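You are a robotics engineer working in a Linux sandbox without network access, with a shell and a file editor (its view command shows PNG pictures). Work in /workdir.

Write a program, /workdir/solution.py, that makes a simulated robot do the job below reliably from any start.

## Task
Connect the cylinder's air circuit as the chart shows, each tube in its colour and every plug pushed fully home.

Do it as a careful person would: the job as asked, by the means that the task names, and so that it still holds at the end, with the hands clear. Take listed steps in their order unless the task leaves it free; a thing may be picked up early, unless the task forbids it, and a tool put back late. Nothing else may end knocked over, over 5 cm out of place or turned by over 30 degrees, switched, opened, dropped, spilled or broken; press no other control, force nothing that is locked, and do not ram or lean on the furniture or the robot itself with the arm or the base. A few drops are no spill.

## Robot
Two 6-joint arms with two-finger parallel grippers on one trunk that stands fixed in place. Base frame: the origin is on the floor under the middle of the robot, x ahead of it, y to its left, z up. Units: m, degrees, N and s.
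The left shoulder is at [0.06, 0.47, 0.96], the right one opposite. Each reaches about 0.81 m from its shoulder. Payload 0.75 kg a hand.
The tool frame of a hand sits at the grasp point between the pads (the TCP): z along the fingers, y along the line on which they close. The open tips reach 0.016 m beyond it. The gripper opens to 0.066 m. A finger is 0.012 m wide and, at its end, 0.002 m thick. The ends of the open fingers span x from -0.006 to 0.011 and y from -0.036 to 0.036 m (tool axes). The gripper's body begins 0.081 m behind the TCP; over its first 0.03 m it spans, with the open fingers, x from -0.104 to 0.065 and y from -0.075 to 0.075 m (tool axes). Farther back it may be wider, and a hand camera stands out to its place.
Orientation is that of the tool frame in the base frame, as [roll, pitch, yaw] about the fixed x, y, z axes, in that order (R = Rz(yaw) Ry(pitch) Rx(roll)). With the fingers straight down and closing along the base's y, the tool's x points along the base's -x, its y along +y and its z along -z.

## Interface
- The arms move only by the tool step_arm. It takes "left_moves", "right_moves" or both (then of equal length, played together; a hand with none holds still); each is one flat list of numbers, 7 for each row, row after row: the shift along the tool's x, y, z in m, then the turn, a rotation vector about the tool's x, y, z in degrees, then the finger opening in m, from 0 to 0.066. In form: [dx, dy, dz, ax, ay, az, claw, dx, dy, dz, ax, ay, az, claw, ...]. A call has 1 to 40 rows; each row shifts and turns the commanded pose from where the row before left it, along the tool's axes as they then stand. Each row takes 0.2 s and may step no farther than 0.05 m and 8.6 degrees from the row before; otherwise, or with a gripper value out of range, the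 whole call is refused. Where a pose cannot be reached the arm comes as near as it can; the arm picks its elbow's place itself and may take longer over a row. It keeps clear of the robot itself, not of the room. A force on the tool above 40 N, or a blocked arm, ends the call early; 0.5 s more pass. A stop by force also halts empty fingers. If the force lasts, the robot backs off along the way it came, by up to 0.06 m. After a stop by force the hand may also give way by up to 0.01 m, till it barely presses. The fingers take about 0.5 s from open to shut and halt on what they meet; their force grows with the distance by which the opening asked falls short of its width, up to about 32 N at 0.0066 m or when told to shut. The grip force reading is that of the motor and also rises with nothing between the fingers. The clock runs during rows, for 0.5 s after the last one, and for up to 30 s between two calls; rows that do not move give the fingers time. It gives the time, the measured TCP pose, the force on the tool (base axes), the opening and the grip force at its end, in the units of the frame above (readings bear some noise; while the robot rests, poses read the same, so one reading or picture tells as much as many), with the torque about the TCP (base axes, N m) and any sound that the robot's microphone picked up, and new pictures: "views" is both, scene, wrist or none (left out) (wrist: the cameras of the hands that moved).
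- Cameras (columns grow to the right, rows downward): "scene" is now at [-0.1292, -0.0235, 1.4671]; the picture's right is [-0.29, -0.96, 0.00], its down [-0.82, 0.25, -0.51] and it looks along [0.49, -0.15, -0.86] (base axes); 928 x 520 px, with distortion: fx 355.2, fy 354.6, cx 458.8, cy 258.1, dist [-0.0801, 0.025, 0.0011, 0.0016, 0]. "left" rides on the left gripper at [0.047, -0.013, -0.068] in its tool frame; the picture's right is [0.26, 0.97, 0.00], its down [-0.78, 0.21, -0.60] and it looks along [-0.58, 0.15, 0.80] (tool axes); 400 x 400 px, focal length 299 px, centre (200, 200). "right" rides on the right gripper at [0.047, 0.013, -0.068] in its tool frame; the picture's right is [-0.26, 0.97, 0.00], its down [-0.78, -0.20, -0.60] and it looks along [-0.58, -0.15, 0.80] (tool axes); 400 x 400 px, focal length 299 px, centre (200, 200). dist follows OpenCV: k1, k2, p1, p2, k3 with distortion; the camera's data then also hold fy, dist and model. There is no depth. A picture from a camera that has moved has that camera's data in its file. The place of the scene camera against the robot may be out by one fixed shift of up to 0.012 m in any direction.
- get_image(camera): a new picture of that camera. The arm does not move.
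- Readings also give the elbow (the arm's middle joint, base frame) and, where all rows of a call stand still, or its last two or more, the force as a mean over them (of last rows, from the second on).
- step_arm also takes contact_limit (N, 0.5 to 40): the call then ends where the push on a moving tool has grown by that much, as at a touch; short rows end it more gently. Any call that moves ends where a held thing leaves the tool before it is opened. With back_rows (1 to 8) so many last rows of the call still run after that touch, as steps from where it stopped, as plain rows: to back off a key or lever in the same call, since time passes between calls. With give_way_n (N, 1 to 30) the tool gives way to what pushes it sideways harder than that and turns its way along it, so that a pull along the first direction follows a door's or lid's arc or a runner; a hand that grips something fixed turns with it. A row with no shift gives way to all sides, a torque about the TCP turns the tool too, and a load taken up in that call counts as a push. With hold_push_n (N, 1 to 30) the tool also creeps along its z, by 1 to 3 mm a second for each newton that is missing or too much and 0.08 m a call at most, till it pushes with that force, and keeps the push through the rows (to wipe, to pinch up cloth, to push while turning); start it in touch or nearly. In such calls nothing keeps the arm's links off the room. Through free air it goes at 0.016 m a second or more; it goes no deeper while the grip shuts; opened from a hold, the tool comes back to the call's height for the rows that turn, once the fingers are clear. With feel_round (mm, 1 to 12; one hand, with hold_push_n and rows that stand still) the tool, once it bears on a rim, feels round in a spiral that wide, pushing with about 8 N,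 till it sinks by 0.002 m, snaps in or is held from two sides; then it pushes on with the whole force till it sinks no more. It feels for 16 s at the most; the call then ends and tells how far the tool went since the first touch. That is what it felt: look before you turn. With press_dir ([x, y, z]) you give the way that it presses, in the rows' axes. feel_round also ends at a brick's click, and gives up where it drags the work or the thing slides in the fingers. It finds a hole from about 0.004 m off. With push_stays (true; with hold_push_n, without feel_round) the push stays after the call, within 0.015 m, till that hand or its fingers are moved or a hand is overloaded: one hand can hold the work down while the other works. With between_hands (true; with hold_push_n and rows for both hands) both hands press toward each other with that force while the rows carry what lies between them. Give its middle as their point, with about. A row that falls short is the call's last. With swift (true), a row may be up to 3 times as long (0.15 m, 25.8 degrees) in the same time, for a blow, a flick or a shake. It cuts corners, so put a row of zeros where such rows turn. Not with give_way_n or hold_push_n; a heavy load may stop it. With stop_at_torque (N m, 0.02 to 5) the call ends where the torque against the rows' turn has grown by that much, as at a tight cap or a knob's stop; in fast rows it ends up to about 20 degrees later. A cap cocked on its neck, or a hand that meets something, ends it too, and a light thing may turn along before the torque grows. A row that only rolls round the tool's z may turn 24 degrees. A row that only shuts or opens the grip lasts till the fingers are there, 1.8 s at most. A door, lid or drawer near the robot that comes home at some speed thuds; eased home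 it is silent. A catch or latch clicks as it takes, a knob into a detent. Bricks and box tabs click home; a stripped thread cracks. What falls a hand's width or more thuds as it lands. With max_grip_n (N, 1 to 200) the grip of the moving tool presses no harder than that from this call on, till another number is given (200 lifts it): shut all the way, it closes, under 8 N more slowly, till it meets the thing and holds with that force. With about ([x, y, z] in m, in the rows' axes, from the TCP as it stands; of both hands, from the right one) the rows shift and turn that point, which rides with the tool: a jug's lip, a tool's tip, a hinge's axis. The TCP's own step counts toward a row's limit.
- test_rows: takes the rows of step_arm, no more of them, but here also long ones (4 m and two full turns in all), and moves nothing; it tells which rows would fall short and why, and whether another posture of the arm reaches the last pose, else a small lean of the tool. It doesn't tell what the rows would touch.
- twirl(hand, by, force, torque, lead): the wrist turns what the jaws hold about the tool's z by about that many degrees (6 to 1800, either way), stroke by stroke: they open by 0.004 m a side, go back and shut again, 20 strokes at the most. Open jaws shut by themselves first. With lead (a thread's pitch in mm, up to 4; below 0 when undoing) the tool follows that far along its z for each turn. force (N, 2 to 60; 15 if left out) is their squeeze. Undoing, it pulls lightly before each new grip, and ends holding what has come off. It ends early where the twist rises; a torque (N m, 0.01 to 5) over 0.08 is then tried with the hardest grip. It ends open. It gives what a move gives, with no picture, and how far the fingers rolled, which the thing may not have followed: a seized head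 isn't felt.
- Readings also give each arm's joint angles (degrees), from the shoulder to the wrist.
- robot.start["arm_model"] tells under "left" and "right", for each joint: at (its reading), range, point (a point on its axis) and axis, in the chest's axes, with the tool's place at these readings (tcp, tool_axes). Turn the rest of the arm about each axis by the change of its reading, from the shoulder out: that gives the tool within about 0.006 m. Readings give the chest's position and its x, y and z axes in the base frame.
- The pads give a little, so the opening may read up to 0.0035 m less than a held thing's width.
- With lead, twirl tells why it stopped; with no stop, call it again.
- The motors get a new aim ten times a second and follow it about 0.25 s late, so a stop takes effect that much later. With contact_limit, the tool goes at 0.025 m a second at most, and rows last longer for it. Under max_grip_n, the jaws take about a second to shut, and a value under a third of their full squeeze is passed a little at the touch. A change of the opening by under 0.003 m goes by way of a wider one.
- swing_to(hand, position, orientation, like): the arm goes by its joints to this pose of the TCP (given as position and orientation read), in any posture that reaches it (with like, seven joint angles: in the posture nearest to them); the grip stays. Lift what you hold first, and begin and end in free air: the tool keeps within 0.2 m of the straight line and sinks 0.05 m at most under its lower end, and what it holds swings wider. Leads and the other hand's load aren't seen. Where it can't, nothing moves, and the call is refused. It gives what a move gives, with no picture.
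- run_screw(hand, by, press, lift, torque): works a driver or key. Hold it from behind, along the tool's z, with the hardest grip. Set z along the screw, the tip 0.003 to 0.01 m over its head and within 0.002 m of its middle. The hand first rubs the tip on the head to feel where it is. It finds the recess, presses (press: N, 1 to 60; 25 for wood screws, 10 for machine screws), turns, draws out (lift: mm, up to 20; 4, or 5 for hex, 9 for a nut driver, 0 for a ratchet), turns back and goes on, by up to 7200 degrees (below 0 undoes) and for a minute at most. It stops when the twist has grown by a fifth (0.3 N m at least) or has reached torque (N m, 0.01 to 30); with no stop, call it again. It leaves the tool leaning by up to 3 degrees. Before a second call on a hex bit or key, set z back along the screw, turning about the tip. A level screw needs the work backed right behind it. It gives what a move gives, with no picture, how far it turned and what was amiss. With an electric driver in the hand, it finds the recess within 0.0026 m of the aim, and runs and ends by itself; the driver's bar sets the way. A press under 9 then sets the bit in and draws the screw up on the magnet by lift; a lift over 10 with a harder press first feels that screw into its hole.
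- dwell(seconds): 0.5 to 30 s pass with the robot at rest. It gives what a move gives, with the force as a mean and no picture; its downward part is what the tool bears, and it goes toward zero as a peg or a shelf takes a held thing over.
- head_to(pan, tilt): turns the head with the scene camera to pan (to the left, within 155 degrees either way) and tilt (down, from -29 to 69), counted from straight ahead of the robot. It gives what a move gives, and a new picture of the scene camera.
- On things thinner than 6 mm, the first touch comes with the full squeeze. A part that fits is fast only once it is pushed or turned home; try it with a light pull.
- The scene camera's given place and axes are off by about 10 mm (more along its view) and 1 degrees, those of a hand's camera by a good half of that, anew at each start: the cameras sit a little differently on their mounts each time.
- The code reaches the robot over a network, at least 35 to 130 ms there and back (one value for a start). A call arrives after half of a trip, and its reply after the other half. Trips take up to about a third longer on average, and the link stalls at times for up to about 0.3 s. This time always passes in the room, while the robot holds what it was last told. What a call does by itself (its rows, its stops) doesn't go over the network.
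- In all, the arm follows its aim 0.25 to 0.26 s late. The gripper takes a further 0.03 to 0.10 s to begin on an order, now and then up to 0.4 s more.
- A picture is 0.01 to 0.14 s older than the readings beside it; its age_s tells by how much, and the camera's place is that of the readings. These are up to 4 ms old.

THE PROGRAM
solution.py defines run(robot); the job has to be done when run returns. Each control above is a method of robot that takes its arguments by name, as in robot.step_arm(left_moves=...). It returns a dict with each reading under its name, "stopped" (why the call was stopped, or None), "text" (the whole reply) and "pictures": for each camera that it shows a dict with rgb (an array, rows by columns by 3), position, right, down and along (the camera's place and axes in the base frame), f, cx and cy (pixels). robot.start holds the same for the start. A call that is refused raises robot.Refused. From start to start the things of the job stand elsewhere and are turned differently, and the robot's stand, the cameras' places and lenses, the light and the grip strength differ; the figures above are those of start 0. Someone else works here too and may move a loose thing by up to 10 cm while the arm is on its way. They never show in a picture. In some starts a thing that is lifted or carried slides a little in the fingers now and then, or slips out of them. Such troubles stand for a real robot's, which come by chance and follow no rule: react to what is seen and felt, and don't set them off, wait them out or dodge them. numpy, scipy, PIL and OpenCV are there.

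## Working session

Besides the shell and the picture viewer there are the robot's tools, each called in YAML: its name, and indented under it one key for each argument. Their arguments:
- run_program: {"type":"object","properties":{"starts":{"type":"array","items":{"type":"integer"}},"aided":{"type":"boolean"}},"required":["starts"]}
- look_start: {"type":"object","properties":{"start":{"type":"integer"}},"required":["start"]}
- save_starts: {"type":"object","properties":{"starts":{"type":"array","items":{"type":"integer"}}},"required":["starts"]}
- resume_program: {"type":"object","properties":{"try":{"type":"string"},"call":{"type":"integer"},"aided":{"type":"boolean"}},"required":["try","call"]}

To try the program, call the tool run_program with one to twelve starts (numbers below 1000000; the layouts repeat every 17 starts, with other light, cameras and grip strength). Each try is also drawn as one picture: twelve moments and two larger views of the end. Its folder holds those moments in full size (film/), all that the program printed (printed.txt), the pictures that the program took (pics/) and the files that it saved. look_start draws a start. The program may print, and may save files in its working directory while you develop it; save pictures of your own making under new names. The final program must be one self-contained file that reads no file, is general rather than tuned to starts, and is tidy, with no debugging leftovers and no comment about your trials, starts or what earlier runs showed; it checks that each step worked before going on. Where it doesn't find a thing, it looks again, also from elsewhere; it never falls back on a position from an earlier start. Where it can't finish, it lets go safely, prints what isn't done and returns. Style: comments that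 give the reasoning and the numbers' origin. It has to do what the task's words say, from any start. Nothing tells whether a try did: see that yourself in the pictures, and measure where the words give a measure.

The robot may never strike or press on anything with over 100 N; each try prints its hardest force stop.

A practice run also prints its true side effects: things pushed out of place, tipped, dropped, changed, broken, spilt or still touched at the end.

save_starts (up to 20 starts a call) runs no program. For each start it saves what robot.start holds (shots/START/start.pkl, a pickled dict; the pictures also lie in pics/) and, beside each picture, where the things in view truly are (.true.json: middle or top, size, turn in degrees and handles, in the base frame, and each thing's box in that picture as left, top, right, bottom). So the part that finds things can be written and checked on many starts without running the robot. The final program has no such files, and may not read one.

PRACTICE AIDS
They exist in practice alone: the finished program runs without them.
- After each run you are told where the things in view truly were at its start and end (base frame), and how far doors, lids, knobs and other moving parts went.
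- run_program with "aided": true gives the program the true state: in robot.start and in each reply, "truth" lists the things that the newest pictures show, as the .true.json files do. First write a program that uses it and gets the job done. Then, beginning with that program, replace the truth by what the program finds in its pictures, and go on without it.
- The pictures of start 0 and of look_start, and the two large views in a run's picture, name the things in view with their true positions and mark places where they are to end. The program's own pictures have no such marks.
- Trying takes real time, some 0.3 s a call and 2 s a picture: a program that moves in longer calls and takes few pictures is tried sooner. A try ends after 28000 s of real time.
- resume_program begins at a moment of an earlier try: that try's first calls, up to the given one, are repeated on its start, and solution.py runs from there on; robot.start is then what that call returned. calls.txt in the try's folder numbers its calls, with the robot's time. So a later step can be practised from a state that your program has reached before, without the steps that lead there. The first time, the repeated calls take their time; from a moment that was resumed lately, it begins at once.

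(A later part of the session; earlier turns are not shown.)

```bash
cd /workdir/dev; cat parts/50_hand.py
```

```text
class Hand(Arm):
    """An arm with its camera, and what it can do with a plug."""

    def __init__(self, robot, hand):
        super().__init__(robot, hand)
        self.outward = 1 if hand == "left" else -1
        given = View(robot.start["pictures"][hand])
        self.mount = (given.place - self.place) @ self.axes, self.axes.T @ given.axes
        # How far the camera truly sits from its given place, and the single estimates of that.
        self.shift, self.shifts = np.zeros(3), [camera_shift(given, self.place, self.axes, self.gap)]
        # How the board appears to this arm in its plugging posture: shifted by `offset`, turned by `tilt`.
        self.offset, self.tilt = np.zeros(3), np.eye(3)
        self.held, self.grasp = None, None

    def look(self, tilt=np.eye(3)):
        """A new view, with a known error of the hand's orientation taken out. Its camera also tells where the hand has settled."""
        picture = self.robot.get_image(camera=self.hand)["pictures"][self.hand]
        given = View(picture)
        self.axes = given.axes @ self.mount[1].T
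        self.place = given.place - self.axes @ self.mount[0]
        self.joints = with_wrist_fixed(self.hand, self.joints, self.place)
        if not self.held and len(self.shifts) < 12:
            # Something dark behind a fingertip spoils an estimate, so the one that most others agree with is taken.
            self.shifts.append(camera_shift(given, self.place, self.axes, self.gap))
            self.shift = min(self.shifts, key=lambda shift: np.minimum(np.linalg.norm(self.shifts - shift, axis=1), 0.002).sum())
            dbg('  shift', mm(self.shifts[-1]), mm(self.shift)) #D
        given.place = self.place + tilt.T @ (given.place + given.axes @ self.shift - self.place)
        given.axes = tilt.T @ given.axes
        return given

    def carry(self, bench, place, axes, height=0.0, step=0.04):
        """Up, across and down to a pose, crossing at `height` or as much higher as the hand needs to clear the bench."""
        for _ in range(3):
            goal = inverse(self.hand, place, axes, self.joints)
            if goal is None:
                return False
            for level in (height or min(self.place[2], place[2])) + np.arange(0, 0.25, 0.02):
                up = self.path_to(np.r_[self.place[:2], max(self.place[2], level)], self.joints, step=step)
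                across = self.path_to(np.r_[place[:2], max(place[2], level)], goal, up[-1], step)
                if min(bench.clearance(self.hand, *forward(self.hand, q)[:2], self.opening) for q in across[:-1] + up[-1:]) > 0.02:
                    break
            if self.follow(up + across + self.path_to(place, goal, across[-1])):
                return True
            if self.reply["stopped"]:
                return False
        return False

    def park(self, bench):
        """Out of the scene camera's way, and of the other arm's."""
        place, axes = np.array([0.3, 0.5 * self.outward, 1.1]), leaning(-30 * self.outward, 10)
        if np.linalg.norm(self.place - place) > 0.03:
            self.opening = 0.066 if self.place[2] > 0.9 else self.opening
            if bench:
                self.carry(bench, place, axes, 1.0, 0.048)
            self.opening = 0.066
            self.swing(inverse(self.hand, place, axes))
            self.send([self.aim])

    def survey(self, bench):
        """Learns where this arm's readings put the board, from nearly the posture in which it plugs. True if it is seen."""
        centre, most = bench.origin + [0.04, 0.04, 0], 3
        # Each opening, and each of the two poses, puts the fingertips in front of something else.
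        for self.opening in (0.045, 0.025):
            self.send([self.aim] * 2)
            self.look()
        for turn in (0, 15, -15):
            azimuth = bearing(centre - SHOULDER[self.hand]) + turn
            self.carry(bench, centre - heading(azimuth) * 0.17 + UP * 0.13, leaning(azimuth, 25))
            for self.opening in (0.025, 0.045, 0.066)[2 * bool(turn):]:
                self.send([self.aim] * 2)
                view = self.look()
            origin, tilt, count = refine_board(view, *fit_board(view, bench.origin, self.place, 0.012, 1.5)[:2], self.place)
            dbg('survey', self.hand, 'shift', mm(self.shift), mm(origin - bench.origin), deg(tilt), count) #D
            dbg_pic(view, 'survey', [self.place + tilt @ (origin + p - self.place) for p in PORTS.values()]) #D
            if count > most and np.linalg.norm(origin - bench.origin) < 0.05:
                self.offset, self.tilt, most = origin - bench.origin, tilt, count
            if most > 5:
                break
        return most > 3

    def look_over(self, bench, spot):
        """A view of the bench round a spot, in the board's frame, from this arm's side."""
        azimuth = bearing(spot - SHOULDER[self.hand])
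        self.carry(bench, spot - heading(azimuth) * 0.16 + UP * 0.18, leaning(azimuth, 5))
        view = self.look(self.tilt)
        view.place = view.place - self.offset
        return view

    def see_held(self, view, colour, tilt=np.eye(3)):
        """Finds the plug between the fingers anew, in the tool frame; it may have slid. False if none is there."""
        axes = tilt.T @ self.axes
        for shift, turn in ((0.002, 4), (0.006, 10)):
            middle, tip, match = fit_plug(view, colour, self.place + axes @ self.held.middle, axes @ self.held.tip, shift, turn)
            dbg('  held %.2f gap %.4f' % (match, self.gap), seat_text(Plug((middle - self.place) @ axes, tip @ axes))) #D
            if match > 0.3:
                self.held = Plug((middle - self.place) @ axes, tip @ axes)
                return True
        dbg_pic(view, 'notheld') #D
        return False

    def grip(self, colour, grasp, lift):
        """Shuts the fingers, lifts, and checks that they hold the plug. Lets go if they do not."""
        self.opening, self.grasp, self.held = 0.0, grasp, Plug(*seat(grasp.slant, grasp.flipped))
        self.send([self.aim])
        # A sleeve reads 11.5 mm between the pads, a nut 13.5.
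        if 0.0102 < self.gap < 0.0145 and (not lift or self.follow([self.nearby(self.place + UP * lift)])) and self.see_held(self.look(), colour):
            return True
        dbg('  missed, gap', self.gap) #D
        self.let_go()
        return False

    def inspect(self, bench, colour, plug, grasp):
        """Looks at a lying plug from above its grasp; gives it as this hand sees it, or None."""
        place, axes = grasp_pose(plug.middle, rot_z(grasp.swing) @ plug.tip, grasp.slant, grasp.roll, grasp.flipped)
        self.opening = 0.05
        return find_near(self.look(), colour, bench, plug, 0.035, UP) if self.carry(bench, place + UP * 0.07, axes, 0.95) else None

    def pick(self, bench, colour, plug, grasp):
        """Takes up a plug that this hand has inspected. False, with the hand empty, if that fails."""
        def pose():
            # Following a tip that is raised by more than 5 degrees would bring the gripper's motor down on the table.
            tip = unit(heading(bearing(plug.tip) + grasp.swing) + UP * np.clip(plug.tip[2], -0.26, 0.09))
            return grasp_pose(plug.middle, tip, grasp.slant, grasp.roll, grasp.flipped)

        self.opening = GRASP_OPENING
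        place, axes = pose()
        plug = self.travel(place + UP * 0.02, axes) and find_near(self.look(), colour, bench, plug, 0.015, UP)
        if not plug:
            return False
        place = pose()[0]
        self.settle(place + UP * 0.009, 0.001, 0.003)
        self.follow([self.nearby(place)], push=np.zeros(3))
        if self.place[2] > place[2] + 0.001 and self.force[2] < 8:
            self.follow([self.nearby(place)], push=-2 * UP)
        dbg('  down', mm(self.place - place), self.force) #D
        return self.grip(colour, grasp, 0.025)

    def take_upright(self, bench, colour, plug, azimuth, slant, stages):
        """Grips a plug that hangs or stands tip down. `stages` are distances to look from, each with how far off the plug may then be."""
        ahead = heading(azimuth)
        for stage, (short, within) in enumerate(stages):
            axes = leaning(azimuth, slant + np.degrees(np.arcsin(-plug.tip @ ahead)))
            place = plug.middle - axes @ seat(slant)[0] + (UP * 0.3 - ahead) * short
            if not (self.travel(place, self.tilt @ axes, 0.015) if stage else self.carry(bench, place, self.tilt @ axes)):
                return False
            # A hanging plug may still swing, so it has to be seen twice in one place.
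            for look in range(6):
                before, plug = plug, find_near(self.look(self.tilt), colour, bench, plug, max(within / (1 + look), 0.012), ahead)
                if not plug or plug.tip[2] > -0.7:
                    return False
                if look and np.linalg.norm(plug.middle - before.middle) < 0.002 + short / 20:
                    break
                self.wait(0.8)
        self.settle(plug.middle - self.tilt.T @ self.axes @ seat(slant)[0], 0.001, 0.001)
        return self.grip(colour, Grasp(0, self.hand, slant, 0, 0, False), 0)

    def let_go(self):
        """Opens a little and draws the fingers back along themselves, then up."""
        self.opening, self.held = GRASP_OPENING, None
        self.send([self.aim])
        back = self.place - self.axes[:, 2] * 0.035 + UP * 0.01
        self.follow([self.nearby(back), self.nearby(back + UP * 0.04)])

    def tip_place(self):
        return self.place + self.tilt.T @ self.axes @ (self.held.middle + self.held.tip * TIP)

    def slant(self):
        return np.degrees(np.arctan2(self.held.tip[0], self.held.tip[2]))

    def plugging_axes(self, azimuth, dip=0):
        """Tool axes with the held plug pointing down, or the hand dipped from that by some degrees."""
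        return self.tilt @ leaning(azimuth, self.slant() - dip)

    def hang(self, bench, point):
        """Lifts the whole tube and brings its free plug to hang at this point."""
        place, azimuth = hanging_pose(self.hand, point)
        done = self.carry(bench, place, self.plugging_axes(azimuth), 1.15)
        self.wait(2)
        dbg_scene('hang') #D
        return done

    def take_over(self, bench, colour, giver):
        """Takes the free plug of the tube that the other hand holds, in mid-air, and then the whole tube."""
        # Both arms reach this point with ease, and it is above all that stands on the board.
        plug = Plug(np.array([0.33, 0, 0.88]), -UP)
        azimuth = bearing(plug.middle - SHOULDER[self.hand])
        ahead = heading(azimuth)
        if not (giver.hang(bench, plug.middle) and self.take_upright(bench, colour, plug, azimuth, 53, ((0.13, 0.12), (0.04, 0.025), (0, 0.012)))):
            return False
        # The hands now change heights, so that the plug which is let go already hangs from its tube.
        if not (self.travel(np.r_[(self.place - ahead * 0.08)[:2], 1.17], self.axes)
                and giver.travel(np.r_[giver.place[:2], 0.925], giver.axes)):
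            return False
        dbg_scene('seesaw') #D
        giver.let_go()
        giver.park(bench)
        return True

    def lay_tail(self, bench, site, port):
        """Sets the tube's free plug down beyond a site, from where it then trails toward the port."""
        midway = np.r_[(0.45 * landing(site) + 0.55 * port)[:2], 0.96]
        axes = self.plugging_axes(bearing(midway - SHOULDER[self.hand]))
        return self.hang(bench, over_landing(site)) and self.travel(midway, axes, 0.015)

    def put_down(self, bench, sites, crossing):
        """Lays the held plug down at the best site that its grasp allows, coming from behind so that its tube trails."""
        for _, site in sites:
            if can_grasp(bench, self.hand, site, self.grasp.slant, 0, self.grasp.flipped):
                place, axes = grasp_pose(*site, self.grasp.slant, 0, self.grasp.flipped)
                starts = [place - site.tip * back + UP * (0.07 + back / 2) for back in (0.1, 0.05, 0)]
                above = next((point for point in starts if within_reach(self.hand, point, axes) is not None), starts[-1])
                if self.carry(bench, above, axes, crossing) and self.travel(place + UP * 0.02, axes):
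                    self.follow([self.nearby(place + UP * 0.004)])
                    self.let_go()
                    return True
                break
        return False

    def lookout(self, bench, name, azimuth, step, row):
        """Place of the held plug's tip, and dip of the hand, to see a port from a `step` off it (ahead, left, up).

        The tip keeps above whatever stands there. The hand dips until the port is at least `row` pixels inside the picture.
        """
        point = bench.port(name) + rot_z(azimuth) @ step
        point[2] = max(point[2], bench.height(point, 0.012) + 0.006)
        for dip in range(0, 25, 3):
            axes = self.tilt.T @ self.plugging_axes(azimuth, dip)
            camera = point + axes @ (self.mount[0] + self.mount[1] @ self.shift - self.held.middle - self.held.tip * TIP)
            _, down, along = (bench.port(name) - camera) @ axes @ self.mount[1]
            if down / along > (row - 200) / 299:
                break
        return point + self.offset, dip

    def move_tip(self, azimuth, target, dip):
        """Brings the held plug's tip to a place close by, pointing straight down but for the hand's dip."""
        turn = np.cross(self.tilt.T @ self.axes @ self.held.tip, rot_z(azimuth) @ rot_y(dip) @ -UP)
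        lever = rot_about(turn) @ (self.tip_place() - self.place)
        return self.follow([self.nearby(target - lever, turn)])

    def see_port(self, bench, colour, name, spread, depth, least):
        """Looks at the held plug and at the port, and corrects the board's offset by it. False if either is not seen."""
        view = self.look(self.tilt)
        if not self.see_held(view, colour, self.tilt):
            return False
        port, match = fit_port(view, bench.port(name) + self.offset, spread, depth)
        dbg('  port', name, '%.2f' % match, mm(port - bench.port(name) - self.offset), 'tip', mm(self.tip_place() - port), 'tilt', (mm(self.tilt.T @ self.axes @ self.held.tip)[:2] * 0.057).round(1)) #D
        dbg_pic(view, 'port' + name, [port + heading(a) * 0.0075 for a in range(0, 360, 30)], [self.tip_place()]) #D
        if match > least:
            self.offset = port - bench.port(name)
        return match > least

    def insert(self, bench, colour, name):
        """Pushes the held plug into a port and lets go, which makes the port plugged or doubtful. Else it keeps the plug."""
        azimuth = approach(bench, self.hand, name, max(self.grasp.slant, self.slant() - 5))
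        # From right above, the port lies on the picture's border. So it is measured from behind and beside, where
        # it shows whole next to the plug. A tube may hang in the way, so each attempt looks from another side.
        for aside, least in ((0.013, 0.33), (-0.016, 0.3), (0.022, 0.22), (0, 0.2)) if azimuth is not None else ():
            point, dip = self.lookout(bench, name, azimuth, [-0.035, aside * self.outward, 0.018], 65)
            axes = self.plugging_axes(azimuth, dip)
            if not self.carry(bench, point - self.tilt.T @ axes @ (self.held.middle + self.held.tip * TIP), axes, 0.86):
                return
            if (self.see_port(bench, colour, name, 0.006, 0.008, least)
                    and self.move_tip(azimuth, *self.lookout(bench, name, azimuth, [-0.018, aside * self.outward, 0.007], 40))
                    and self.see_port(bench, colour, name, 0.002, 0.004, least)
                    and self.move_tip(azimuth, bench.port(name) + self.offset + UP * 0.006, 0)):
                self.see_port(bench, colour, name, 0.0015, 0.0002, 0.3)
                stays = self.find_bore(bench.port(name) + self.offset) and self.push_home()
                if stays or self.gap < 0.003:
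                    dbg_seated(self, bench, colour, name) #D
                    (bench.plugged if self.snapped else bench.doubtful).add(name)
                    self.let_go()
                    return
            if self.gap < 0.008:
                return

    def find_bore(self, port):
        """From just above a port, lowers the held plug's stem into its bore. False, with the hand raised again, if it is missed."""
        lever = self.tip_place() - self.place
        self.settle(port + UP * 0.004 - lever)
        self.snapped = False
        dbg('  settled', mm(self.tip_place() - port)) #D
        self.follow([self.nearby(port - UP * 0.006 - lever)], push=np.zeros(3))
        dbg('  touch', mm(self.tip_place() - port), self.force) #D
        rim = max(self.tip_place()[2], port[2] - 0.001)
        if self.tip_place()[2] > port[2] - 0.004:
            moves = {self.hand + "_moves": [0, 0, 0, 0, 0, 0, self.opening] * 5}
            self.read(self.robot.step_arm(**moves, hold_push_n=5, feel_round=4, press_dir=(-UP @ self.command[1]).tolist()))
            self.rest()
            dbg('  felt', mm(self.tip_place() - port), self.force, (self.reply['stopped'] or '')[28:60]) #D
        # The collar is 7.5 mm in radius: what sinks farther out than that has slid down beside it.
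        if self.snapped or self.tip_place()[2] < rim - 0.003 and np.hypot(*(self.tip_place() - port)[:2]) < 0.007:
            return True
        self.draw_up()
        return False

    def draw_up(self):
        """Pulls the held plug up, rocking it, until it is clear of a bore. False if it stays fast."""
        lever, low = self.tip_place() - self.place, self.place[2]
        for force in (3, 6, 9, 12):
            self.bear(-force, lever, 6)
            dbg('  pull', force, mm(self.place[2] - low), (self.force @ rot_z(bearing(self.axes[:, 2]))).round(1)) #D
            if self.place[2] > low + 0.012:
                self.wanted = self.joints
                return self.follow([self.nearby(np.r_[self.place[:2], low + 0.04])])
        return False

    def push_home(self):
        """Pushes the held plug, which stands in a bore, until it snaps. If it does not, draws it out. True if it stays in."""
        lever = self.tip_place() - self.place
        z0 = self.place.copy(); self.pushes = getattr(self, 'pushes', start_no()) + 1; sway = 9 * (self.pushes % 3 > 0) #D
        for force in (6, 9, 12, 15, 18, 21, 24):
            if not self.snapped:
                self.bear(force, lever, 9 if force > 16 else sway)
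                dbg('  bear', force, sway, mm((self.place - z0) @ rot_z(bearing(self.axes[:, 2]))), (self.force @ rot_z(bearing(self.axes[:, 2]))).round(1)) #D
        if not self.snapped and self.draw_up():
            return False
        self.bear(0, lever)
        self.wanted = self.joints
        return True

    def push_again(self, bench, colour, name, slant):
        """Grips a doubtful plug where it stands. If it now snaps, or again cannot be drawn out, it is home."""
        plug = Plug(bench.port(name) + self.offset + UP * (TIP - STEM + 0.002), -UP)
        self.opening, self.snapped = GRASP_OPENING, False
        if self.take_upright(bench, colour, plug, approach(bench, self.hand, name, slant), slant, ((0.035, 0.02), (0.01, 0.012))):
            if self.push_home():
                bench.plugged.add(name)
                self.let_go()
            else:
                self.insert(bench, colour, name)
```

```bash
cd /workdir/dev; cat parts/60_job.py; cat build.sh; cat devhooks.py; cat edit.py
```

```text
Move = namedtuple("Move", "cost kind plug grasp ways route")


class Job:
    def __init__(self, robot):
        self.robot = robot
        self.hands = {side: Hand(robot, side) for side in SHOULDER}
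        self.bench, self.scene_shift, self.scene_turn = None, np.zeros(3), np.eye(3)
        # The moves made so far, the plugs as the hands' cameras saw them, the places where those saw
        # none, and for each colour where its plugs lay before the present tube was taken up.
        self.tried, self.inspected, self.absent, self.lay_before = [], [], [], {}

    def park(self):
        for hand in self.hands.values():
            hand.park(self.bench)

    def scene(self):
        """A view of the whole bench. The chart stands loose, so it is found anew each time."""
        self.park()
        view = View(self.robot.get_image(camera="scene")["pictures"]["scene"], self.scene_shift, self.scene_turn)
        match, *chart = find_chart(view, self.bench.origin)
        dbg('chart %.2f' % match, mm(chart[0] - self.bench.origin), chart[1], *['%s %.2f' % (n + '*' * (n in self.bench.plugged), stands_in(view, self.bench, n)) for n in PORTS]) #D
        if match > 0.2:
            self.bench.chart, self.bench.chart_yaw = chart
        return view

    def views(self):
        """The scene camera's view and then, for as long as more are asked for, the hands' views from either side."""
        yield self.scene()
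        for hand in self.hands.values():
            for aside in (0.05, 0.28):
                yield hand.look_over(self.bench, self.bench.origin + [0.05, 0.04 + aside * hand.outward, 0])
            hand.park(self.bench)

    def survey(self):
        """Finds board and chart, and brings the three cameras into agreement about them. True if that worked."""
        self.park()
        for pan, tilt in ((0, 48), (8, 42), (-8, 54)):
            view = View(self.robot.head_to(pan=pan, tilt=tilt)["pictures"]["scene"])
            origin = find_marked(view, BOARD_MARKS, (0.25, 0.65), (-0.35, 0.3), PORT_TOP, [0])[1]
            origin, turn, match = fit_board(view, origin, view.place, 0.008, 0.8)
            if match > 0.5:
                break
        else:
            return False
        given = view.axes
        view.axes, view.place = turn.T @ given, view.place + UP * (PORT_TOP - origin[2])
        shift, origin[2] = UP * (PORT_TOP - origin[2]), PORT_TOP
        chart, yaw = find_chart(view, origin)[1:]
        self.bench = Bench(origin, chart, yaw)
        for hand in self.hands.values():
            if not hand.survey(self.bench):
                return False
            hand.park(self.bench)
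        # The two arms together know better where the board is than the scene camera does.
        error = np.mean([hand.offset for hand in self.hands.values()], 0) * [1, 1, 0]
        self.bench = Bench(origin + error, chart + error, yaw)
        for hand in self.hands.values():
            hand.offset -= error
        self.scene_shift, self.scene_turn = (shift + error) @ given, given.T @ view.axes
        dbg('bench', self.bench.origin.round(3), 'scene error', mm(error), [mm(h.offset) for h in self.hands.values()]) #D
        return True

    def loose_plugs(self, view, colour, anchor):
        """What may be lying plugs of a colour, as (doubt, plug); with an `anchor`, of the tube that is plugged in there.

        Doubts count like the costs of moves. Loops of tube over the board can match nearly as well as a plug.
        """
        bench, found = self.bench, []
        for match, plug in find_lying(view, colour, bench):
            if match > 0.45 and len(found) < 6 and np.all(np.abs(plug.middle - bench.origin - [0.03, 0.04, 0])[:2] < [0.29, 0.55]):
                doubt = 30 * max(0.64 - match, 0) + 5 * (bench.height(plug.middle) > TABLE)
                doubt += 10 * sum(np.linalg.norm(plug.middle - place) < 0.012 for place in self.absent)
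                found.append((doubt, Plug(plug.middle, next((seen.tip for seen in reversed(self.inspected) if lie_alike(seen, plug)), plug.tip))))
        dbg_pic(view, 'scene_' + colour, [p.middle + p.tip * d for c, p in found for d in (0, 0.02) if c < 4], [p.middle for c, p in found if c >= 4]) #D
        if not anchor:
            self.lay_before[colour] = [plug for _, plug in found]
            return found
        found = [(doubt, plug) for doubt, plug in found if np.linalg.norm(plug.middle - bench.port(anchor)) < TETHER + 0.06]
        if sum(c == colour and name not in bench.plugged for name, c in PORT_COLOUR.items()) > 1:
            # Another tube of this colour is still loose. Its plugs lie as they lay, and no line of colour leads to them.
            found = [(doubt, plug) for doubt, plug in found if not any(lie_alike(plug, old) for old in self.lay_before.get(colour, ()))]
            gaps = gaps_along_tube(view, colour, bench.port(anchor) + UP * 0.02, [plug.middle - plug.tip * 0.01 for _, plug in found])
            found = [(doubt + 2 * gap, plug) for gap, (doubt, plug) in zip(gaps, found)]
        return found

    def resting_sites(self, anchor, ways):
        return tail_sites(self.bench, anchor, ways, TETHER - 0.03) if anchor else rest_sites(self.bench, ways)

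    def moves(self, plugs, ports, anchor):
        """All that can be done next with one of these plugs: plug it in, hand its tube over, or lay it where it is better grasped."""
        bench, found = self.bench, []
        for route in routes(bench, ports):
            other = "left" if route.hand == "right" else "right"
            sites = self.resting_sites(anchor, route.ways)
            choices = [("plug in", 0, route.ways)] + [("hand over", 5, ways_of(other, LIFTING_WAYS))] * (not anchor)
            for way in CARRYING_WAYS:
                cost = next((cost for cost, site in sites if can_grasp(bench, way[1], site, way[2], 0, way[3])), None)
                choices += [] if cost is None else [("lay down", 9 + cost, [way])]
            for doubt, plug in plugs:
                for kind, cost, ways in choices:
                    grasp = best_grasp(bench, plug, ways)
                    if grasp:
                        found.append(Move(doubt + route.cost + cost + grasp.cost, kind, plug, grasp, ways, route))
        return found

    def setback(self, move):
        """What was tried before, and so has not brought this plug home, gives way to something else; most of all at the same place."""
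        return sum(1 + 4 * lie_alike(old.plug, move.plug) for old in self.tried
                   if (old.kind, old.grasp.hand, old.route.port) == (move.kind, move.grasp.hand, move.route.port))

    def make(self, move, colour):
        """Carries out a move as far as it goes well."""
        bench, route = self.bench, move.route
        picker, hand = self.hands[move.grasp.hand], self.hands[route.hand]
        seen = picker.inspect(bench, colour, move.plug, move.grasp)
        if not seen:
            self.absent.append(move.plug.middle)
            return
        # The scene camera tells best how far the plug lies from the board, the hand's camera how it is turned.
        self.inspected.append(Plug(move.plug.middle, heading(bearing(seen.tip))))
        grasp = best_grasp(bench, self.inspected[-1], [way for way in ways_of(picker.hand, move.ways) if way[3] == move.grasp.flipped])
        grasp = grasp or (move.grasp if angle_between(self.inspected[-1].tip, move.plug.tip) < 5 else None)
        dbg('  grasp', grasp and tuple(grasp[1:])) #D
        if not grasp or not picker.pick(bench, colour, seen, grasp) or move.kind == "lay down":
            return
        if move.kind == "hand over" and not hand.take_over(bench, colour, picker):
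            return
        if not route.site or hand.lay_tail(bench, route.site, bench.port(route.port)):
            hand.insert(bench, colour, route.port)

    def empty_hands(self, ports, ways):
        """Lays a plug that is still held where it is well grasped in one of these ways."""
        anchor = next((name for name in ports if name in self.bench.plugged), None)
        for hand in self.hands.values():
            if hand.held and not (hand.gap > 0.003 and hand.put_down(self.bench, self.resting_sites(anchor, ways), 0.88 if anchor else 1.1)):
                hand.let_go()

    def advance(self, colour, ports):
        """One step toward connecting a tube. It begins and ends with empty hands."""
        bench = self.bench
        anchor = next((name for name in ports if name in bench.plugged), None)
        for name in bench.doubtful & set(ports):
            bench.doubtful.discard(name)
            bench.plugged.discard(name)
            ways = plugging_ways(bench, name)
            dbg('RECHECK', name, ways[:1]) #D
            if ways:
                _, side, slant, _ = min(ways)
                self.park()
                self.hands[side].push_again(bench, colour, name, slant)
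                self.empty_hands(ports, ways)
            return
        for view in self.views():
            plugs = self.loose_plugs(view, colour, anchor)
            dbg('scene', colour, *['%.1f (%d,%d) %d;' % (c, *mm(p.middle - bench.origin)[:2], bearing(p.tip)) for c, p in plugs]) #D
            move = min(self.moves(plugs, ports, anchor), key=lambda move: move.cost + self.setback(move), default=None)
            if move:
                dbg('MOVE', colour, move.kind, move.route.hand, move.route.port, '%.1f' % move.cost, tuple(move.grasp[1:]), mm(move.plug.middle - bench.origin), move.route.site and (mm(move.route.site.middle - bench.origin)[:2], round(bearing(move.route.site.tip)))) #D
                self.tried.append(move)
                self.park()
                self.make(move, colour)
                self.empty_hands(ports, move.route.ways)
                return
        view = self.scene()
        bench.doubtful |= {name for name in ports if name not in bench.plugged and stands_in(view, bench, name) > 0.68}

    def check_pops(self, ports):
        """After a pop, doubts the plugs that no longer show in their ports, or else those of the tube that was handled."""
        if any(hand.popped for hand in self.hands.values()):
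            bench, view = self.bench, self.scene()
            bench.doubtful |= {name for name in bench.plugged if stands_in(view, bench, name) < 0.68} or bench.plugged & set(ports)
            for hand in self.hands.values():
                hand.popped = False

    def unfinished(self):
        return [tube for tube in CIRCUIT if not set(tube[1:]) <= self.bench.plugged - self.bench.doubtful]

    def connect_all(self):
        """Works on the first tube that is not done. A tube takes two steps if all goes well, and is given up after 16."""
        steps = dict.fromkeys(CIRCUIT, 0)
        while tube := next((tube for tube in self.unfinished() if steps[tube] < 16), None):
            steps[tube] += 1
            self.advance(tube[0], tube[1:])
            self.check_pops(tube[1:])


def run(robot):
    job = Job(robot)
    if not job.survey():
        print("Not done: the board was not found, so no tube is connected.")
        return
    job.connect_all()
    job.park()
    for colour, *ports in job.unfinished():
        print(f"Not done: the {colour} tube between {ports[0]} and {ports[1]}.")
#!/bin/bash
# build.sh dev [experiment.py] | build.sh
cd /workdir/dev
if [ -n "$1" ]; then cat parts/*.py devhooks.py $2 > ../solution.py; else cat parts/*.py | grep -v '#D$' > ../solution.py; fi
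python3 -m py_compile ../solution.py

# ---- development only ----
import pickle, time, os
LOG=[]
def near(r,name,p):
    c=[t for t in r.get('truth',[]) if t['name']==name]
    return min(c,key=lambda t:np.linalg.norm(np.array(t['centre'])-p)) if c else None
def plugs(r,col): return [(t['centre'],t.get('yaw'),t.get('tilt')) for t in r.get('truth',[]) if t['name']==col+' tube plug']
def said(r): return [l for l in r['text'].split('\n') if not l.startswith(('left','right','chest','head','t:'))]
def mm(v): return (np.asarray(v)*1000).round(1)
class Spy:
    """logs every call"""
    def __init__(s,robot): s._r=robot; s.start=robot.start; s.Refused=robot.Refused; s.n=0; s.log=[]
    def __getattr__(s,name):
        f=getattr(s._r,name)
        def g(**kw):
            r=f(**kw); s.n+=1
            s.log.append((s.n,name,kw,{k:v for k,v in r.items() if k!='pictures'}))
            if r.get('stopped') and 'it sank' not in r['stopped']: dbg('!!',name,'t',r.get('t'),'stopped:',r['stopped'],[ (r[h+'_position'],r[h+'_force'],r[h+'_joint angles']) for h in ('left','right') if h+'_moves' in kw])
            for l in r['text'].split('\n'):
                if l.startswith('heard') or 'out of reach' in l: dbg('  ',l)
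            return r
        return g
    def dump(s): pickle.dump(s.log,open('log.pkl','wb'))
M14S=[(.481,-.074),(.478,-.057),(.442,-.009),(.425,.069),(.469,.039),(.39,-.018),(.388,-.09),(.378,-.085),(.37,-.005),(.37,-.084),(.46,-.005),(.424,.052),(.378,-.067),(.487,-.106),(.436,-.082),(.363,-.129),(.382,.077)]
def start_no(): return int(os.getcwd().split('start')[-1].split('_')[0])
PICS=[]
def snap(robot,cam,tag,A=None):
    r=robot.get_image(camera=cam); p=r['pictures'][cam]
    PICS.append(dict(tag=tag,cam=cam,pic=p,truth=r.get('truth'),place=None if A is None else A.place,axes=None if A is None else A.axes,gap=None if A is None else A.gap)); return r
def dump_pics():
    for p in PICS:
        if 'rgb' in p['pic']: p['pic']=dict(p['pic']); p['pic']['png']=cv2.imencode('.png',p['pic'].pop('rgb'))[1]
    pickle.dump(PICS,open('pics.pkl','wb'))
ROBOT=None; _LOGF=None
def dbg(*a):
    global _LOGF
    if _LOGF is None: _LOGF=open('dbg.txt','w')
    print('%3d'%ROBOT.n,*a,file=_LOGF,flush=True)
def deg(R): return np.degrees(cv2.Rodrigues(R)[0].ravel()).round(1)
def seat_text(p):
    m,t=p; below=np.array([-abs(t[2])*np.sign(t[0])*np.sign(t[2]),0,abs(t[0])])
    return 'ahead %.1f deep %.1f y %.1f slant %.0f side %.0f'%(1000*(m@t-(FINGERTIP@t).max()),1000*((FINGERTIP@below).max()-m@below),m[1]*1000,np.degrees(np.arctan2(t[0],t[2])),np.degrees(t[1]))
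def dbg_pic(view,tag,a=(),b=()):
    im=np.ascontiguousarray(np.clip(view.rgb,0,255).astype(np.uint8)[...,::-1])
    for pts,col in((a,(0,255,0)),(b,(255,0,255))):
        for u in view.project(np.array(pts).reshape(-1,3)):
            if np.all(np.abs(u)<5000): cv2.circle(im,tuple(np.round(u*8).astype(int)),10,col,-1,cv2.LINE_AA,3)
    cv2.imwrite('d%03d_%s.jpg'%(ROBOT.n,tag),im,[1,92])
def dbg_scene(tag):
    if DBG_SCENES: dbg_pic(View(ROBOT.get_image(camera='scene')['pictures']['scene']),tag)
def dbg_seated(h,bench,colour,name):
    if DBG_SCENES:
        v=h.look(h.tilt); h.see_held(v,colour,h.tilt); dbg('  seated tip',mm(h.tip_place()-bench.port(name)-h.offset)); dbg_pic(v,'seated'+name,[h.tip_place()],[bench.port(name)+h.offset])
def dbg_touch(h,bench,colour,name):
    if DBG_SCENES:
        v=h.look(h.tilt); h.see_held(v,colour,h.tilt); p,m=fit_port(v,bench.port(name)+h.offset,0.002,0.003); t=h.tip_place()
        ray=p-v.place; q=v.place+ray*(t[2]-v.place[2])/ray[2]
        dbg('  at touch: port %.2f'%m,mm(p-bench.port(name)-h.offset),'tip-port',mm(t-p),'tip-port on plane',mm(t-q)); dbg_pic(v,'touch'+name,[p+heading(a)*0.0075 for a in range(0,360,30)],[t])
DBG_SCENES=False
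_run=run
def run(robot):
    global ROBOT
    ROBOT=Spy(robot)
    try: MAIN(ROBOT)
    finally: ROBOT.dump()
MAIN=_run
def sub(f,a,b):
    f='/workdir/dev/parts/'+f; s=open(f).read(); assert s.count(a)==1,(f,a,s.count(a)); open(f,'w').write(s.replace(a,b))
def between(f,a,b,new):
    f='/workdir/dev/parts/'+f; s=open(f).read(); i=s.index(a); j=len(s) if b is None else s.index(b,i); open(f,'w').write(s[:i]+new+s[j:])
```

```bash
cd /workdir/dev; cat parts/40_vision.py
```

```text
def lookup(image, pixels):
    """Values of an image at these pixels; zero outside it."""
    flat = np.clip(pixels, -9, 9999).astype(np.float32).reshape(-1, pixels.shape[-2], 2)
    return cv2.remap(image, flat, None, cv2.INTER_LINEAR).reshape(pixels.shape[:-1] + image.shape[2:])


class View:
    """A picture with its camera, whose place and axes can be corrected by a shift and a turn in its own frame."""

    def __init__(self, picture, shift=(0, 0, 0), turn=np.eye(3)):
        axes = np.column_stack([picture[key] for key in ("right", "down", "along")])
        self.place, self.axes = picture["position"] + axes @ shift, axes @ turn
        self.focal = np.array([picture["f"], picture.get("fy", picture["f"])])
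        self.centre = np.array([picture["cx"], picture["cy"]]) - 0.5
        self.distortion = np.array(picture.get("dist", np.zeros(5)), float)
        rgb = picture["rgb"].astype(np.float32)
        # Bench, board and wall are grey, so the nearly grey pixels give the camera's colour cast.
        high = rgb.max(2)
        grey = (high - rgb.min(2) < 0.25 * high) & (high > 70) & (high < 245)
        if grey.sum() > 500:
            rgb /= np.median(rgb[grey] / rgb[grey].mean(1, keepdims=True), 0)
        r, g, b = np.moveaxis(rgb, 2, 0)
        self.rgb, self.light, self.edge_maps = rgb, rgb.max(2), {}
        # Each tint is about zero on grey and on the other colours, and is scaled so that on its own
        # colour it equals the brightness.
        self.tint = {"red": (r - 1.3 * g + 0.3 * b) / 0.8, "yellow": (np.minimum(r, g) - b) / 0.7,
                     "blue": (b - np.maximum(r, g)) / 0.5, "teal": (g - r - np.abs(g - b)) / 0.55,
                     "green": (g - np.maximum(r, b)) / 0.45}

    def share(self, colour, blur=0.6):
        """How much of each pixel has this colour, from 0 to 1, whether in light or in shade."""
        return cv2.GaussianBlur(np.clip(self.tint[colour] / (self.light + 8), 0, 1), (0, 0), blur)

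    def edges(self, blur):
        """Crests of the colour gradient, from 0 to 1, as vectors at twice the gradient's angle, so that its sign drops out."""
        if blur not in self.edge_maps:
            # The square root evens out the grain between light and shade.
            image = cv2.GaussianBlur(np.sqrt(self.rgb + 8), (0, 0), blur)
            x, y = (cv2.Sobel(image, -1, *order) * blur / 8 for order in ((1, 0), (0, 1)))
            size = np.sqrt((x * x + y * y).sum(2)) + 1e-6
            crest = (size / (cv2.dilate(size, np.ones((3, 3))) + 0.02)) ** 2 * size / (size + 0.15)
            self.edge_maps[blur] = np.dstack([(x * x - y * y).sum(2), 2 * (x * y).sum(2)]) * (crest / size**2)[..., None]
        return self.edge_maps[blur]

    def project(self, points):
        local = (points - self.place) @ self.axes
        x, y = np.moveaxis(local[..., :2] / np.maximum(local[..., 2:], 1e-3), -1, 0)
        if self.distortion.any():
            k1, k2, p1, p2, k3 = self.distortion
            rr = x * x + y * y
            radial = 1 + rr * (k1 + rr * (k2 + rr * k3))
            x, y = x * radial + 2 * p1 * x * y + p2 * (rr + 2 * x * x), y * radial + p1 * (rr + 2 * y * y) + 2 * p2 * x * y
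        return np.stack([x, y], -1) * self.focal + self.centre

    def shows(self, pixels, margin=0):
        return np.all((margin <= pixels) & (pixels <= np.array(self.light.shape[::-1]) - 1 - margin), -1)

    def sample(self, image, points):
        return lookup(image, self.project(points))

    def rays(self, pixels):
        flat = cv2.undistortPoints(((pixels - self.centre) / self.focal).reshape(-1, 1, 2), np.eye(3), self.distortion)[:, 0]
        return unit(np.c_[flat, np.ones(len(flat))] @ self.axes.T)

    def pixel_size(self, point):
        return (point - self.place) @ self.axes[:, 2] / self.focal[0]


def climb(score, spread, stages, firmness, count=600):
    """Parameters near zero that give the best score, found by the cross-entropy method.

    `score` takes rows of parameters and a stage, from coarse to fine. `spread` is how far each
    parameter is expected from zero; straying by that much costs `firmness` of the score.
    """
    random = np.random.default_rng(0)
    mean, scatter = np.zeros(len(spread)), np.eye(len(spread))
    for stage in stages:
        trials = random.multivariate_normal(mean, scatter, count, method="cholesky")
        value = score(trials * spread, stage) - firmness * (trials**2).sum(1)
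        best = trials[np.argsort(-value)[:count // 12]] - mean
        mean, scatter = mean + best.mean(0), 0.75 * best.T @ best / len(best) + 0.25 * scatter
    return mean * spread


def camera_shift(view, place, axes, gap):
    """How far a hand camera sits from its given place, by the outline of the open black fingers."""
    front, rear = FINGERTIP + [0, gap / 2, 0]
    outline = [front + [0.0024, 0.0062, -0.011], front + [0, 0.002, 0], front, rear, rear + [-0.0027, 0, -0.011]]
    pairs = np.array([a + np.outer([i, i + 0.1], b - a) / (count + 1)
                      for a, b, count in zip(outline, outline[1:], (6, 1, 6, 4)) for i in range(1, count + 1)])
    points = place + np.r_[pairs, pairs[:, ::-1] * [1, -1, 1]].reshape(-1, 3) @ axes.T
    light = np.sqrt(np.minimum(cv2.GaussianBlur(view.light, (0, 0), 0.6), 110) / 110)

    def score(trials, width):
        pixels = view.project(points - (trials @ view.axes.T)[:, None])
        outward = unit(pixels[:, 1::2] - pixels[:, ::2])[..., ::-1] * [-1, 1]
        return np.mean([lookup(light, pixels[:, ::2] + outward * w) - lookup(light, pixels[:, ::2] - outward * w)
                        for w in (width / 2, width)], (0, 2))

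    return climb(score, np.array([0.005, 0.005, 0.012]), [16] * 3 + [8] * 4 + [4] * 4 + [1.5] * 8, 0.002, 2400)


BOARD_MARKS = {
    "blue": np.array(list(PORTS.values())) - UP * 0.003,
    "green": np.array([[0.05, 0.186, -0.001]]),
    "teal": np.array([[x, y, -0.013] for x, y in ((0.03, -0.015), (0.03, -0.065), (-0.005, -0.022), (-0.02, -0.092), (-0.042, -0.085))]),
}
# Coloured spots of the chart's drawing, in mm to the left of the middle of its foot and above it.
CHART_MARKS = {colour: np.array([(h * CHART_LEAN, y, h) for y, h in spots]) / 1000 for colour, spots in {
    "green": [(150, 123)], "teal": [(-58, 63), (-142, 60), (-113, 86)], "yellow": [(23, 127), (-9, 104)],
    "blue": [(142, 155), (183, 121), (42, 53), (-42, 43)], "red": [(27, 179), (-31, 158), (-89, 136), (-138, 144)]}.items()}


def marks_match(view, maps, marks, place):
    """Mean share of the right colour at a thing's marks, where `place` carries them from the thing's frame."""
    return np.concatenate([view.sample(maps[colour], place(spots)) for colour, spots in marks.items()], -1).mean(-1)


def find_marked(view, marks, xs, ys, height, yaws):
    """Match, place and yaw of the thing with these marks, searched for all over the ranges `xs` and `ys`."""
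    grid = np.stack(np.meshgrid(np.arange(*xs, 0.004), np.arange(*ys, 0.004), [height]), -1).reshape(-1, 1, 3)
    maps = {colour: view.share(colour, 0.005 / view.pixel_size(grid.mean((0, 1)))) for colour in marks}
    match = np.array([marks_match(view, maps, marks, lambda spots: grid + spots @ rot_z(yaw).T) for yaw in yaws])
    i, j = np.unravel_index(match.argmax(), match.shape)
    return match[i, j], grid[j, 0], yaws[i]


def find_chart(view, origin):
    """Match, foot and yaw of the chart, which stands behind the board."""
    return find_marked(view, CHART_MARKS, origin[0] + np.array([0.12, 0.42]), origin[1] + np.array([-0.3, 0.35]), TABLE, range(-12, 13, 2))


def fit_board(view, origin, pivot, shift, turn):
    """Place of port M14, turn about `pivot` that brings the board onto its picture, and how well it matches.

    `shift` (m) and `turn` (degrees) are the errors to be expected.
    """
    blurs = [0.012] * 3 + [0.008] * 4 + [0.005] * 6 + [0.0035] * 10
    maps = {blur: {colour: view.share(colour, blur / view.pixel_size(origin)) for colour in BOARD_MARKS} for blur in set(blurs)}

    def score(trials, blur):
        turns = Rotation.from_rotvec(trials[:, 3:]).as_matrix().transpose(0, 2, 1)
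        return marks_match(view, maps[blur], BOARD_MARKS, lambda spots: pivot + (origin + trials[:, None, :3] + spots - pivot) @ turns)

    best = climb(score, np.repeat([shift, np.radians(turn)], 3), blurs, 0.001, 2400)
    return origin + best[:3], rot_about(best[3:]), score(best[None], blurs[-1])[0]


def fit_port(view, port, spread, depth):
    """Middle of a port's top, from its blue collar and the light ring round its bore, and how well they match.

    It is expected within `spread` of `port` across the line of sight, and within `depth` along it.
    """
    around = np.array([heading(a) for a in range(0, 360, 15)])
    ray, side = unit(port - view.place), unit(np.cross(UP, port - view.place))
    sight, reach = np.array([side, np.cross(side, ray), ray]), np.array([spread, spread, depth])
    flanks = np.array([sign * side * 0.0075 - UP * down for sign in (-1, 1) for down in (0.002, 0.004, 0.006)])
    outline = np.r_[around * 0.0075, around * 0.0039, flanks]
    outward = np.r_[around, -around, np.repeat([-side, side], 3, 0)]

    def contrast(image, places, width, used):
        """How much bluer it is just inside the outline than just outside. The picture's border must not count as an edge."""
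        inner, outer = (view.project(places[:, None] + outline[used] + outward[used] * w) for w in (-width, width))
        return ((lookup(image, inner) - lookup(image, outer)) * (view.shows(inner) & view.shows(outer))).mean(1)

    # Collars are 15 mm wide and at least 42 mm apart: first the best place on a grid, then its edges.
    grid = np.stack(np.meshgrid(*[np.linspace(-2, 2, 1 + 2 * int(2 * r / step + 0.5)) * (2 * r > step) for r, step in zip(reach, (0.0008, 0.0008, 0.005))]), -1).reshape(-1, 3)
    grid = grid[np.linalg.norm(grid, axis=1) <= 2]
    rough = contrast(view.share("blue", 1.2), port + grid * reach @ sight, 0.0016, slice(0, None, 2))
    port = port + grid[(rough - 0.02 * (grid**2).sum(1)).argmax()] * reach @ sight
    used = view.shows(view.project(port + outline), 6)
    if used.sum() < 16:
        return port, 0
    tint = cv2.GaussianBlur(view.tint["blue"], (0, 0), 0.6)
    tint /= max(np.percentile(view.sample(tint, port + around * 0.0057), 85), 30)
    port = port + climb(lambda trials, width: contrast(tint, port + trials @ sight, width, used),
                        np.minimum(reach, [0.002, 0.002, 0.004]), [0.0012] * 5 + [0.0007] * 12, 0.0005) @ sight
    return port, contrast(view.share("blue"), port[None], 0.0012, used)[0]


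def refine_board(view, origin, turn, pivot):
    """Like fit_board, but exact, from the single ports in a hand camera's view. The third value is how many ports agree."""
    layout = np.array(list(PORTS.values()))

    def places(x):
        return pivot + (x[:3] + layout - pivot) @ rot_about(x[3:]).T

    x = np.r_[origin, cv2.Rodrigues(turn)[0].ravel()]
    for spread in (0.008, 0.003):
        fits = [fit_port(view, port, spread, spread) for port in places(x)]
        seen, weight = view.project(np.array([port for port, _ in fits])), np.array([[match > 0.13] for _, match in fits])
        fit = least_squares(lambda x: np.r_[((view.project(places(x)) - seen) * weight).ravel(), x[3:] / 0.15], x, loss="soft_l1", x_scale=0.01)
        x = fit.x
    return x[:3], rot_about(x[3:]), (weight[:, 0] & (np.linalg.norm(view.project(places(x)) - seen, axis=1) < 2)).sum()


# A plug's look from afar, as (distance ahead of its middle in mm, distance aside, weight): colour on the
# sleeve and on the tube behind it, none beside them or on the metal ahead.
PLUG_PATTERN = np.array([(s, t, 1 / 12) for s in (-2.5, -7, -11.5, -16) for t in (-4, 0, 4)]
                        + [(s, 0, 0.5 / 3) for s in (-23, -27, -31)]
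                        + [(s, t, -0.8 / 6) for s in (-3, -9, -15) for t in (-10, 10)]
                        + [(s, t, -0.6 / 5) for s, t in ((4, -4), (4, 4), (7, 0), (11, 0), (16, 0))]
                        + [(s, t, -0.4 / 4) for s in (-24, -29) for t in (-6.5, 6.5)])


def find_plugs(view, colour, locate, tips, size, hidden=()):
    """Plugs of a colour as (match, plug), the best first.

    `locate` gives the place of a sleeve that is seen along a ray, or None; `tips` are the directions it may
    point in; `size` is about what a pixel spans there. Colour near `hidden` points is left out.
    """
    share = view.share(colour, 0.4)
    for point in hidden:
        if view.pixel_size(point) > 1e-4:
            cv2.circle(share, np.round(view.project(point) * 8).astype(int), int(8 * 0.009 / view.pixel_size(point)), 0, -1, shift=3)
    blurred = cv2.GaussianBlur(share, (0, 0), np.clip(0.004 / size, 1.2, 12))
    peaks = np.argwhere((blurred > 0.3) & (blurred == cv2.dilate(blurred, np.ones((5, 5)))))[:, ::-1]
    nudges = np.array([(x, y, 0) for x in (-4, -2, 0, 2, 4) for y in (-4, -2, 0, 2, 4)]) @ view.axes.T / 1000
    found = []
    for ray in view.rays(peaks.astype(float)) if len(peaks) else ():
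        sleeve = locate(ray)
        if sleeve is not None:
            pattern = (tips[:, None] * (PLUG_PATTERN[:, :1] + 9.5) + unit(np.cross(tips, ray))[:, None] * PLUG_PATTERN[:, 1:2]) / 1000
            match = view.sample(share, sleeve + nudges[:, None, None] + pattern) @ PLUG_PATTERN[:, 2]
            i, j = np.unravel_index(match.argmax(), match.shape)
            sleeve = locate(unit(sleeve + nudges[i] - view.place))
            found += [] if sleeve is None else [(match[i, j], Plug(sleeve + tips[j] * 0.0095, tips[j]))]
    distinct = []
    for match, plug in sorted(found, key=lambda pair: -pair[0]):
        if all(np.linalg.norm(plug.middle - other.middle) > 0.02 for _, other in distinct):
            distinct.append((match, plug))
    return distinct


def find_lying(view, colour, bench):
    """Plugs that lie anywhere on the bench, taken to rest on whatever stands there."""
    def locate(ray):
        if ray[2] > -0.25:
            return None
        levels = np.arange(PORT_TOP - 0.013, TABLE - 0.001, -0.002)
        line = view.place + np.outer((levels + PLUG_RADIUS - view.place[2]) / ray[2], ray)
        sleeve = line[np.argmax(bench.height(line) >= levels - 0.001)]
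        return sleeve if sleeve[2] > bench.height(sleeve) else None

    size = (view.place[2] - TABLE) / max(-view.axes[2, 2], 0.6) / view.focal[0]
    return find_plugs(view, colour, locate, np.array([heading(a) for a in range(0, 360, 10)]), size, bench.fixed_colour(colour))


def find_near(view, colour, bench, expected, within, axis):
    """The plug that is seen best within this distance of an expected one, perhaps turned about `axis`; or None."""
    sleeve = expected.middle - expected.tip * 0.0095

    def locate(ray):
        place = view.place + ray * (ray @ (sleeve - view.place))
        return place if np.linalg.norm(place - sleeve) < within else None

    tips = np.array([rot_about(axis * np.radians(a)) @ expected.tip for a in range(0, 360, 10)])
    for rough, plug in find_plugs(view, colour, locate, tips, view.pixel_size(sleeve), bench.fixed_colour(colour))[:3]:
        # The colours tell the distance only roughly, so the fit is made twice.
        for depth in (within / 2, 0.004):
            *plug, match = fit_plug(view, colour, *plug, (0.003, depth, 0.003), 8)
        dbg('  near %.2f %.2f' % (rough, match), mm(plug[0] - expected.middle), 'yaw %.0f->%.0f pitch %.0f' % (bearing(expected.tip), bearing(plug[1]), np.degrees(np.arcsin(plug[1][2])))) #D
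        dbg_pic(view, 'near', [plug[0], plug[0] + plug[1] * TIP, plug[0] - plug[1] * SLEEVE], [expected.middle]) #D
        if rough > 0.6 and match > 0.25:
            return Plug(*plug)
    dbg_pic(view, 'notfound', [], [expected.middle]) #D
    return None


def plug_model():
    """Points along a plug's edges, with x toward the eye and z toward the tip, and a point just beyond each.

    The first 28 go round the coloured sleeve, the next 16 lie on the stem, the rest on the hex nut.
    An edge is given by its ends as (radius, degrees round, distance ahead of the middle) and a number of points.
    """
    r, back = PLUG_RADIUS * 1000, -SLEEVE * 1000
    nut, end = (TIP - STEM) * 1000, TIP * 1000
    sleeve = [(r, 86, 0), (r, 86, back + 3), (4.5, 86, back), (2.8, 86, back)]
    sleeve += [(radius, -angle, ahead) for radius, angle, ahead in reversed(sleeve)] + [(r, 0, 0), sleeve[0]]
    edges = list(zip(sleeve, sleeve[1:], (8, 2, 1, 0, 1, 2, 8, 3, 3)))
    for side in (-1, 1):
        edges += [((2.9, 88 * side, nut + 1.5), (2.9, 88 * side, end - 0.6), 6), ((2.4, 0, end), (2.4, 45 * side, end), 2)]
    edges += [((7.5, a, ahead), (7.5, a + 60, ahead), 4) for a in (-90, -30, 30) for ahead in (0, nut)]
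    edges += [((7.5, a, 0), (7.5, a, nut), 3) for a in (-90, -30, 30, 90)]
    pairs = []
    for *ends, count in edges:
        a, b = (heading(angle) * radius + UP * ahead for radius, angle, ahead in ends)
        pairs += [a + np.outer([i, i + 0.1], b - a) / (count + 1) for i in range(1, count + 1)]
    return np.array(pairs) / 1000


PLUG_MODEL = plug_model()


def plug_edges(view, middles, tips, rolls, count=None):
    """Pixels on the edges of plugs in these poses, and the edges' normals there, outward on the sleeve."""
    aside = unit(np.cross(tips, middles - view.place))
    near = np.cross(tips, aside)
    c, s = np.cos(rolls)[:, None], np.sin(rolls)[:, None]
    model = PLUG_MODEL[:count].reshape(-1, 3)
    points = np.concatenate([model[:88] @ np.stack([near, aside, tips], 1),
                             model[88:] @ np.stack([c * near + s * aside, c * aside - s * near, tips], 1)], 1)
    pixels = view.project(middles[:, None] + points)
    return pixels[:, ::2], unit(pixels[:, 1::2] - pixels[:, ::2])[..., ::-1] * [-1, 1]


def fit_plug(view, colour, middle, tip, shift, turn):
    """Middle and direction of a plug expected within `shift` (m) and `turn` (degrees) of these, and how well it matches.

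    The sleeve's colour finds it. Its pitch toward the camera only shows in the nut's edges, so a second fit takes all edges.
    """
    aside = unit(np.cross(tip, middle - view.place))
    frame = np.array([aside, np.cross(aside, tip), tip])
    size = view.pixel_size(middle)

    def poses(trials):
        sight = np.array([aside, unit(middle - view.place), tip])
        return middle + trials[:, :3] @ sight, unit(tip + trials[:, 3:5] @ frame[:2]), trials[:, 5]

    def colour_step(trials, width, image):
        pixels, outward = plug_edges(view, *poses(trials), 28)
        outward *= max(width / size, 1.3)
        return (lookup(image, pixels - outward) - lookup(image, pixels + outward)).mean(1)

    def edge_strength(trials, blur):
        pixels, normals = plug_edges(view, *poses(trials))
        x, y = np.moveaxis(normals, -1, 0)
        return np.maximum((lookup(view.edges(blur), pixels) * np.stack([x * x - y * y, 2 * x * y], -1)).sum(-1), 0).mean(1)

    share = view.share(colour)
    spread = np.r_[np.broadcast_to(shift, 3), np.radians([turn, 3, 1])]
    best = climb(lambda trials, width: colour_step(trials, width, share), spread, [0.002] * 4 + [0.001] * 8, 0.003)
    middle, tip, _ = (x[0] for x in poses(best[None]))
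    best = climb(edge_strength, np.r_[0.0005, 0.004, 0.0005, np.radians([1.5, 7, 15])], [1.6] * 5 + [1.0] * 6 + [0.7] * 12, 0.0005, 1200)[None]
    middles, tips, _ = poses(best)
    return middles[0], tips[0], min(edge_strength(best, 0.7)[0], colour_step(best, 0.001, share)[0])


def stands_in(view, bench, name):
    """How much of the right colour shows where a port's plug would have its sleeve, give or take 3 mm."""
    nudges = np.array([(x, y, 0) for x in (-0.003, 0, 0.003) for y in (-0.003, 0, 0.003)])
    sleeve = bench.port(name) + [(0, y, h) for y in (-0.003, 0, 0.003) for h in (0.014, 0.018, 0.022)]
    return view.sample(view.share(PORT_COLOUR[name]), sleeve + nudges[:, None]).mean(1).max()


def gaps_along_tube(view, colour, start, ends):
    """For each of `ends`, the widest break in pixels on the best way to it from `start` along this colour."""
    distance = cv2.distanceTransform((view.share(colour, 0.4) < 0.17).astype(np.uint8), cv2.DIST_L2, 5)
    columns, rows = np.clip(np.round(view.project(np.array([start, *ends]))), 0, np.array(distance.shape[::-1]) - 1).astype(int).T
    gaps = np.zeros(len(ends))
    for reach in range(1, 16):
        parts = cv2.connectedComponents((distance <= reach).astype(np.uint8))[1][rows, columns]
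        gaps += 2 * ((parts[1:] != parts[0]) | (parts[0] == 0))
    return gaps
```

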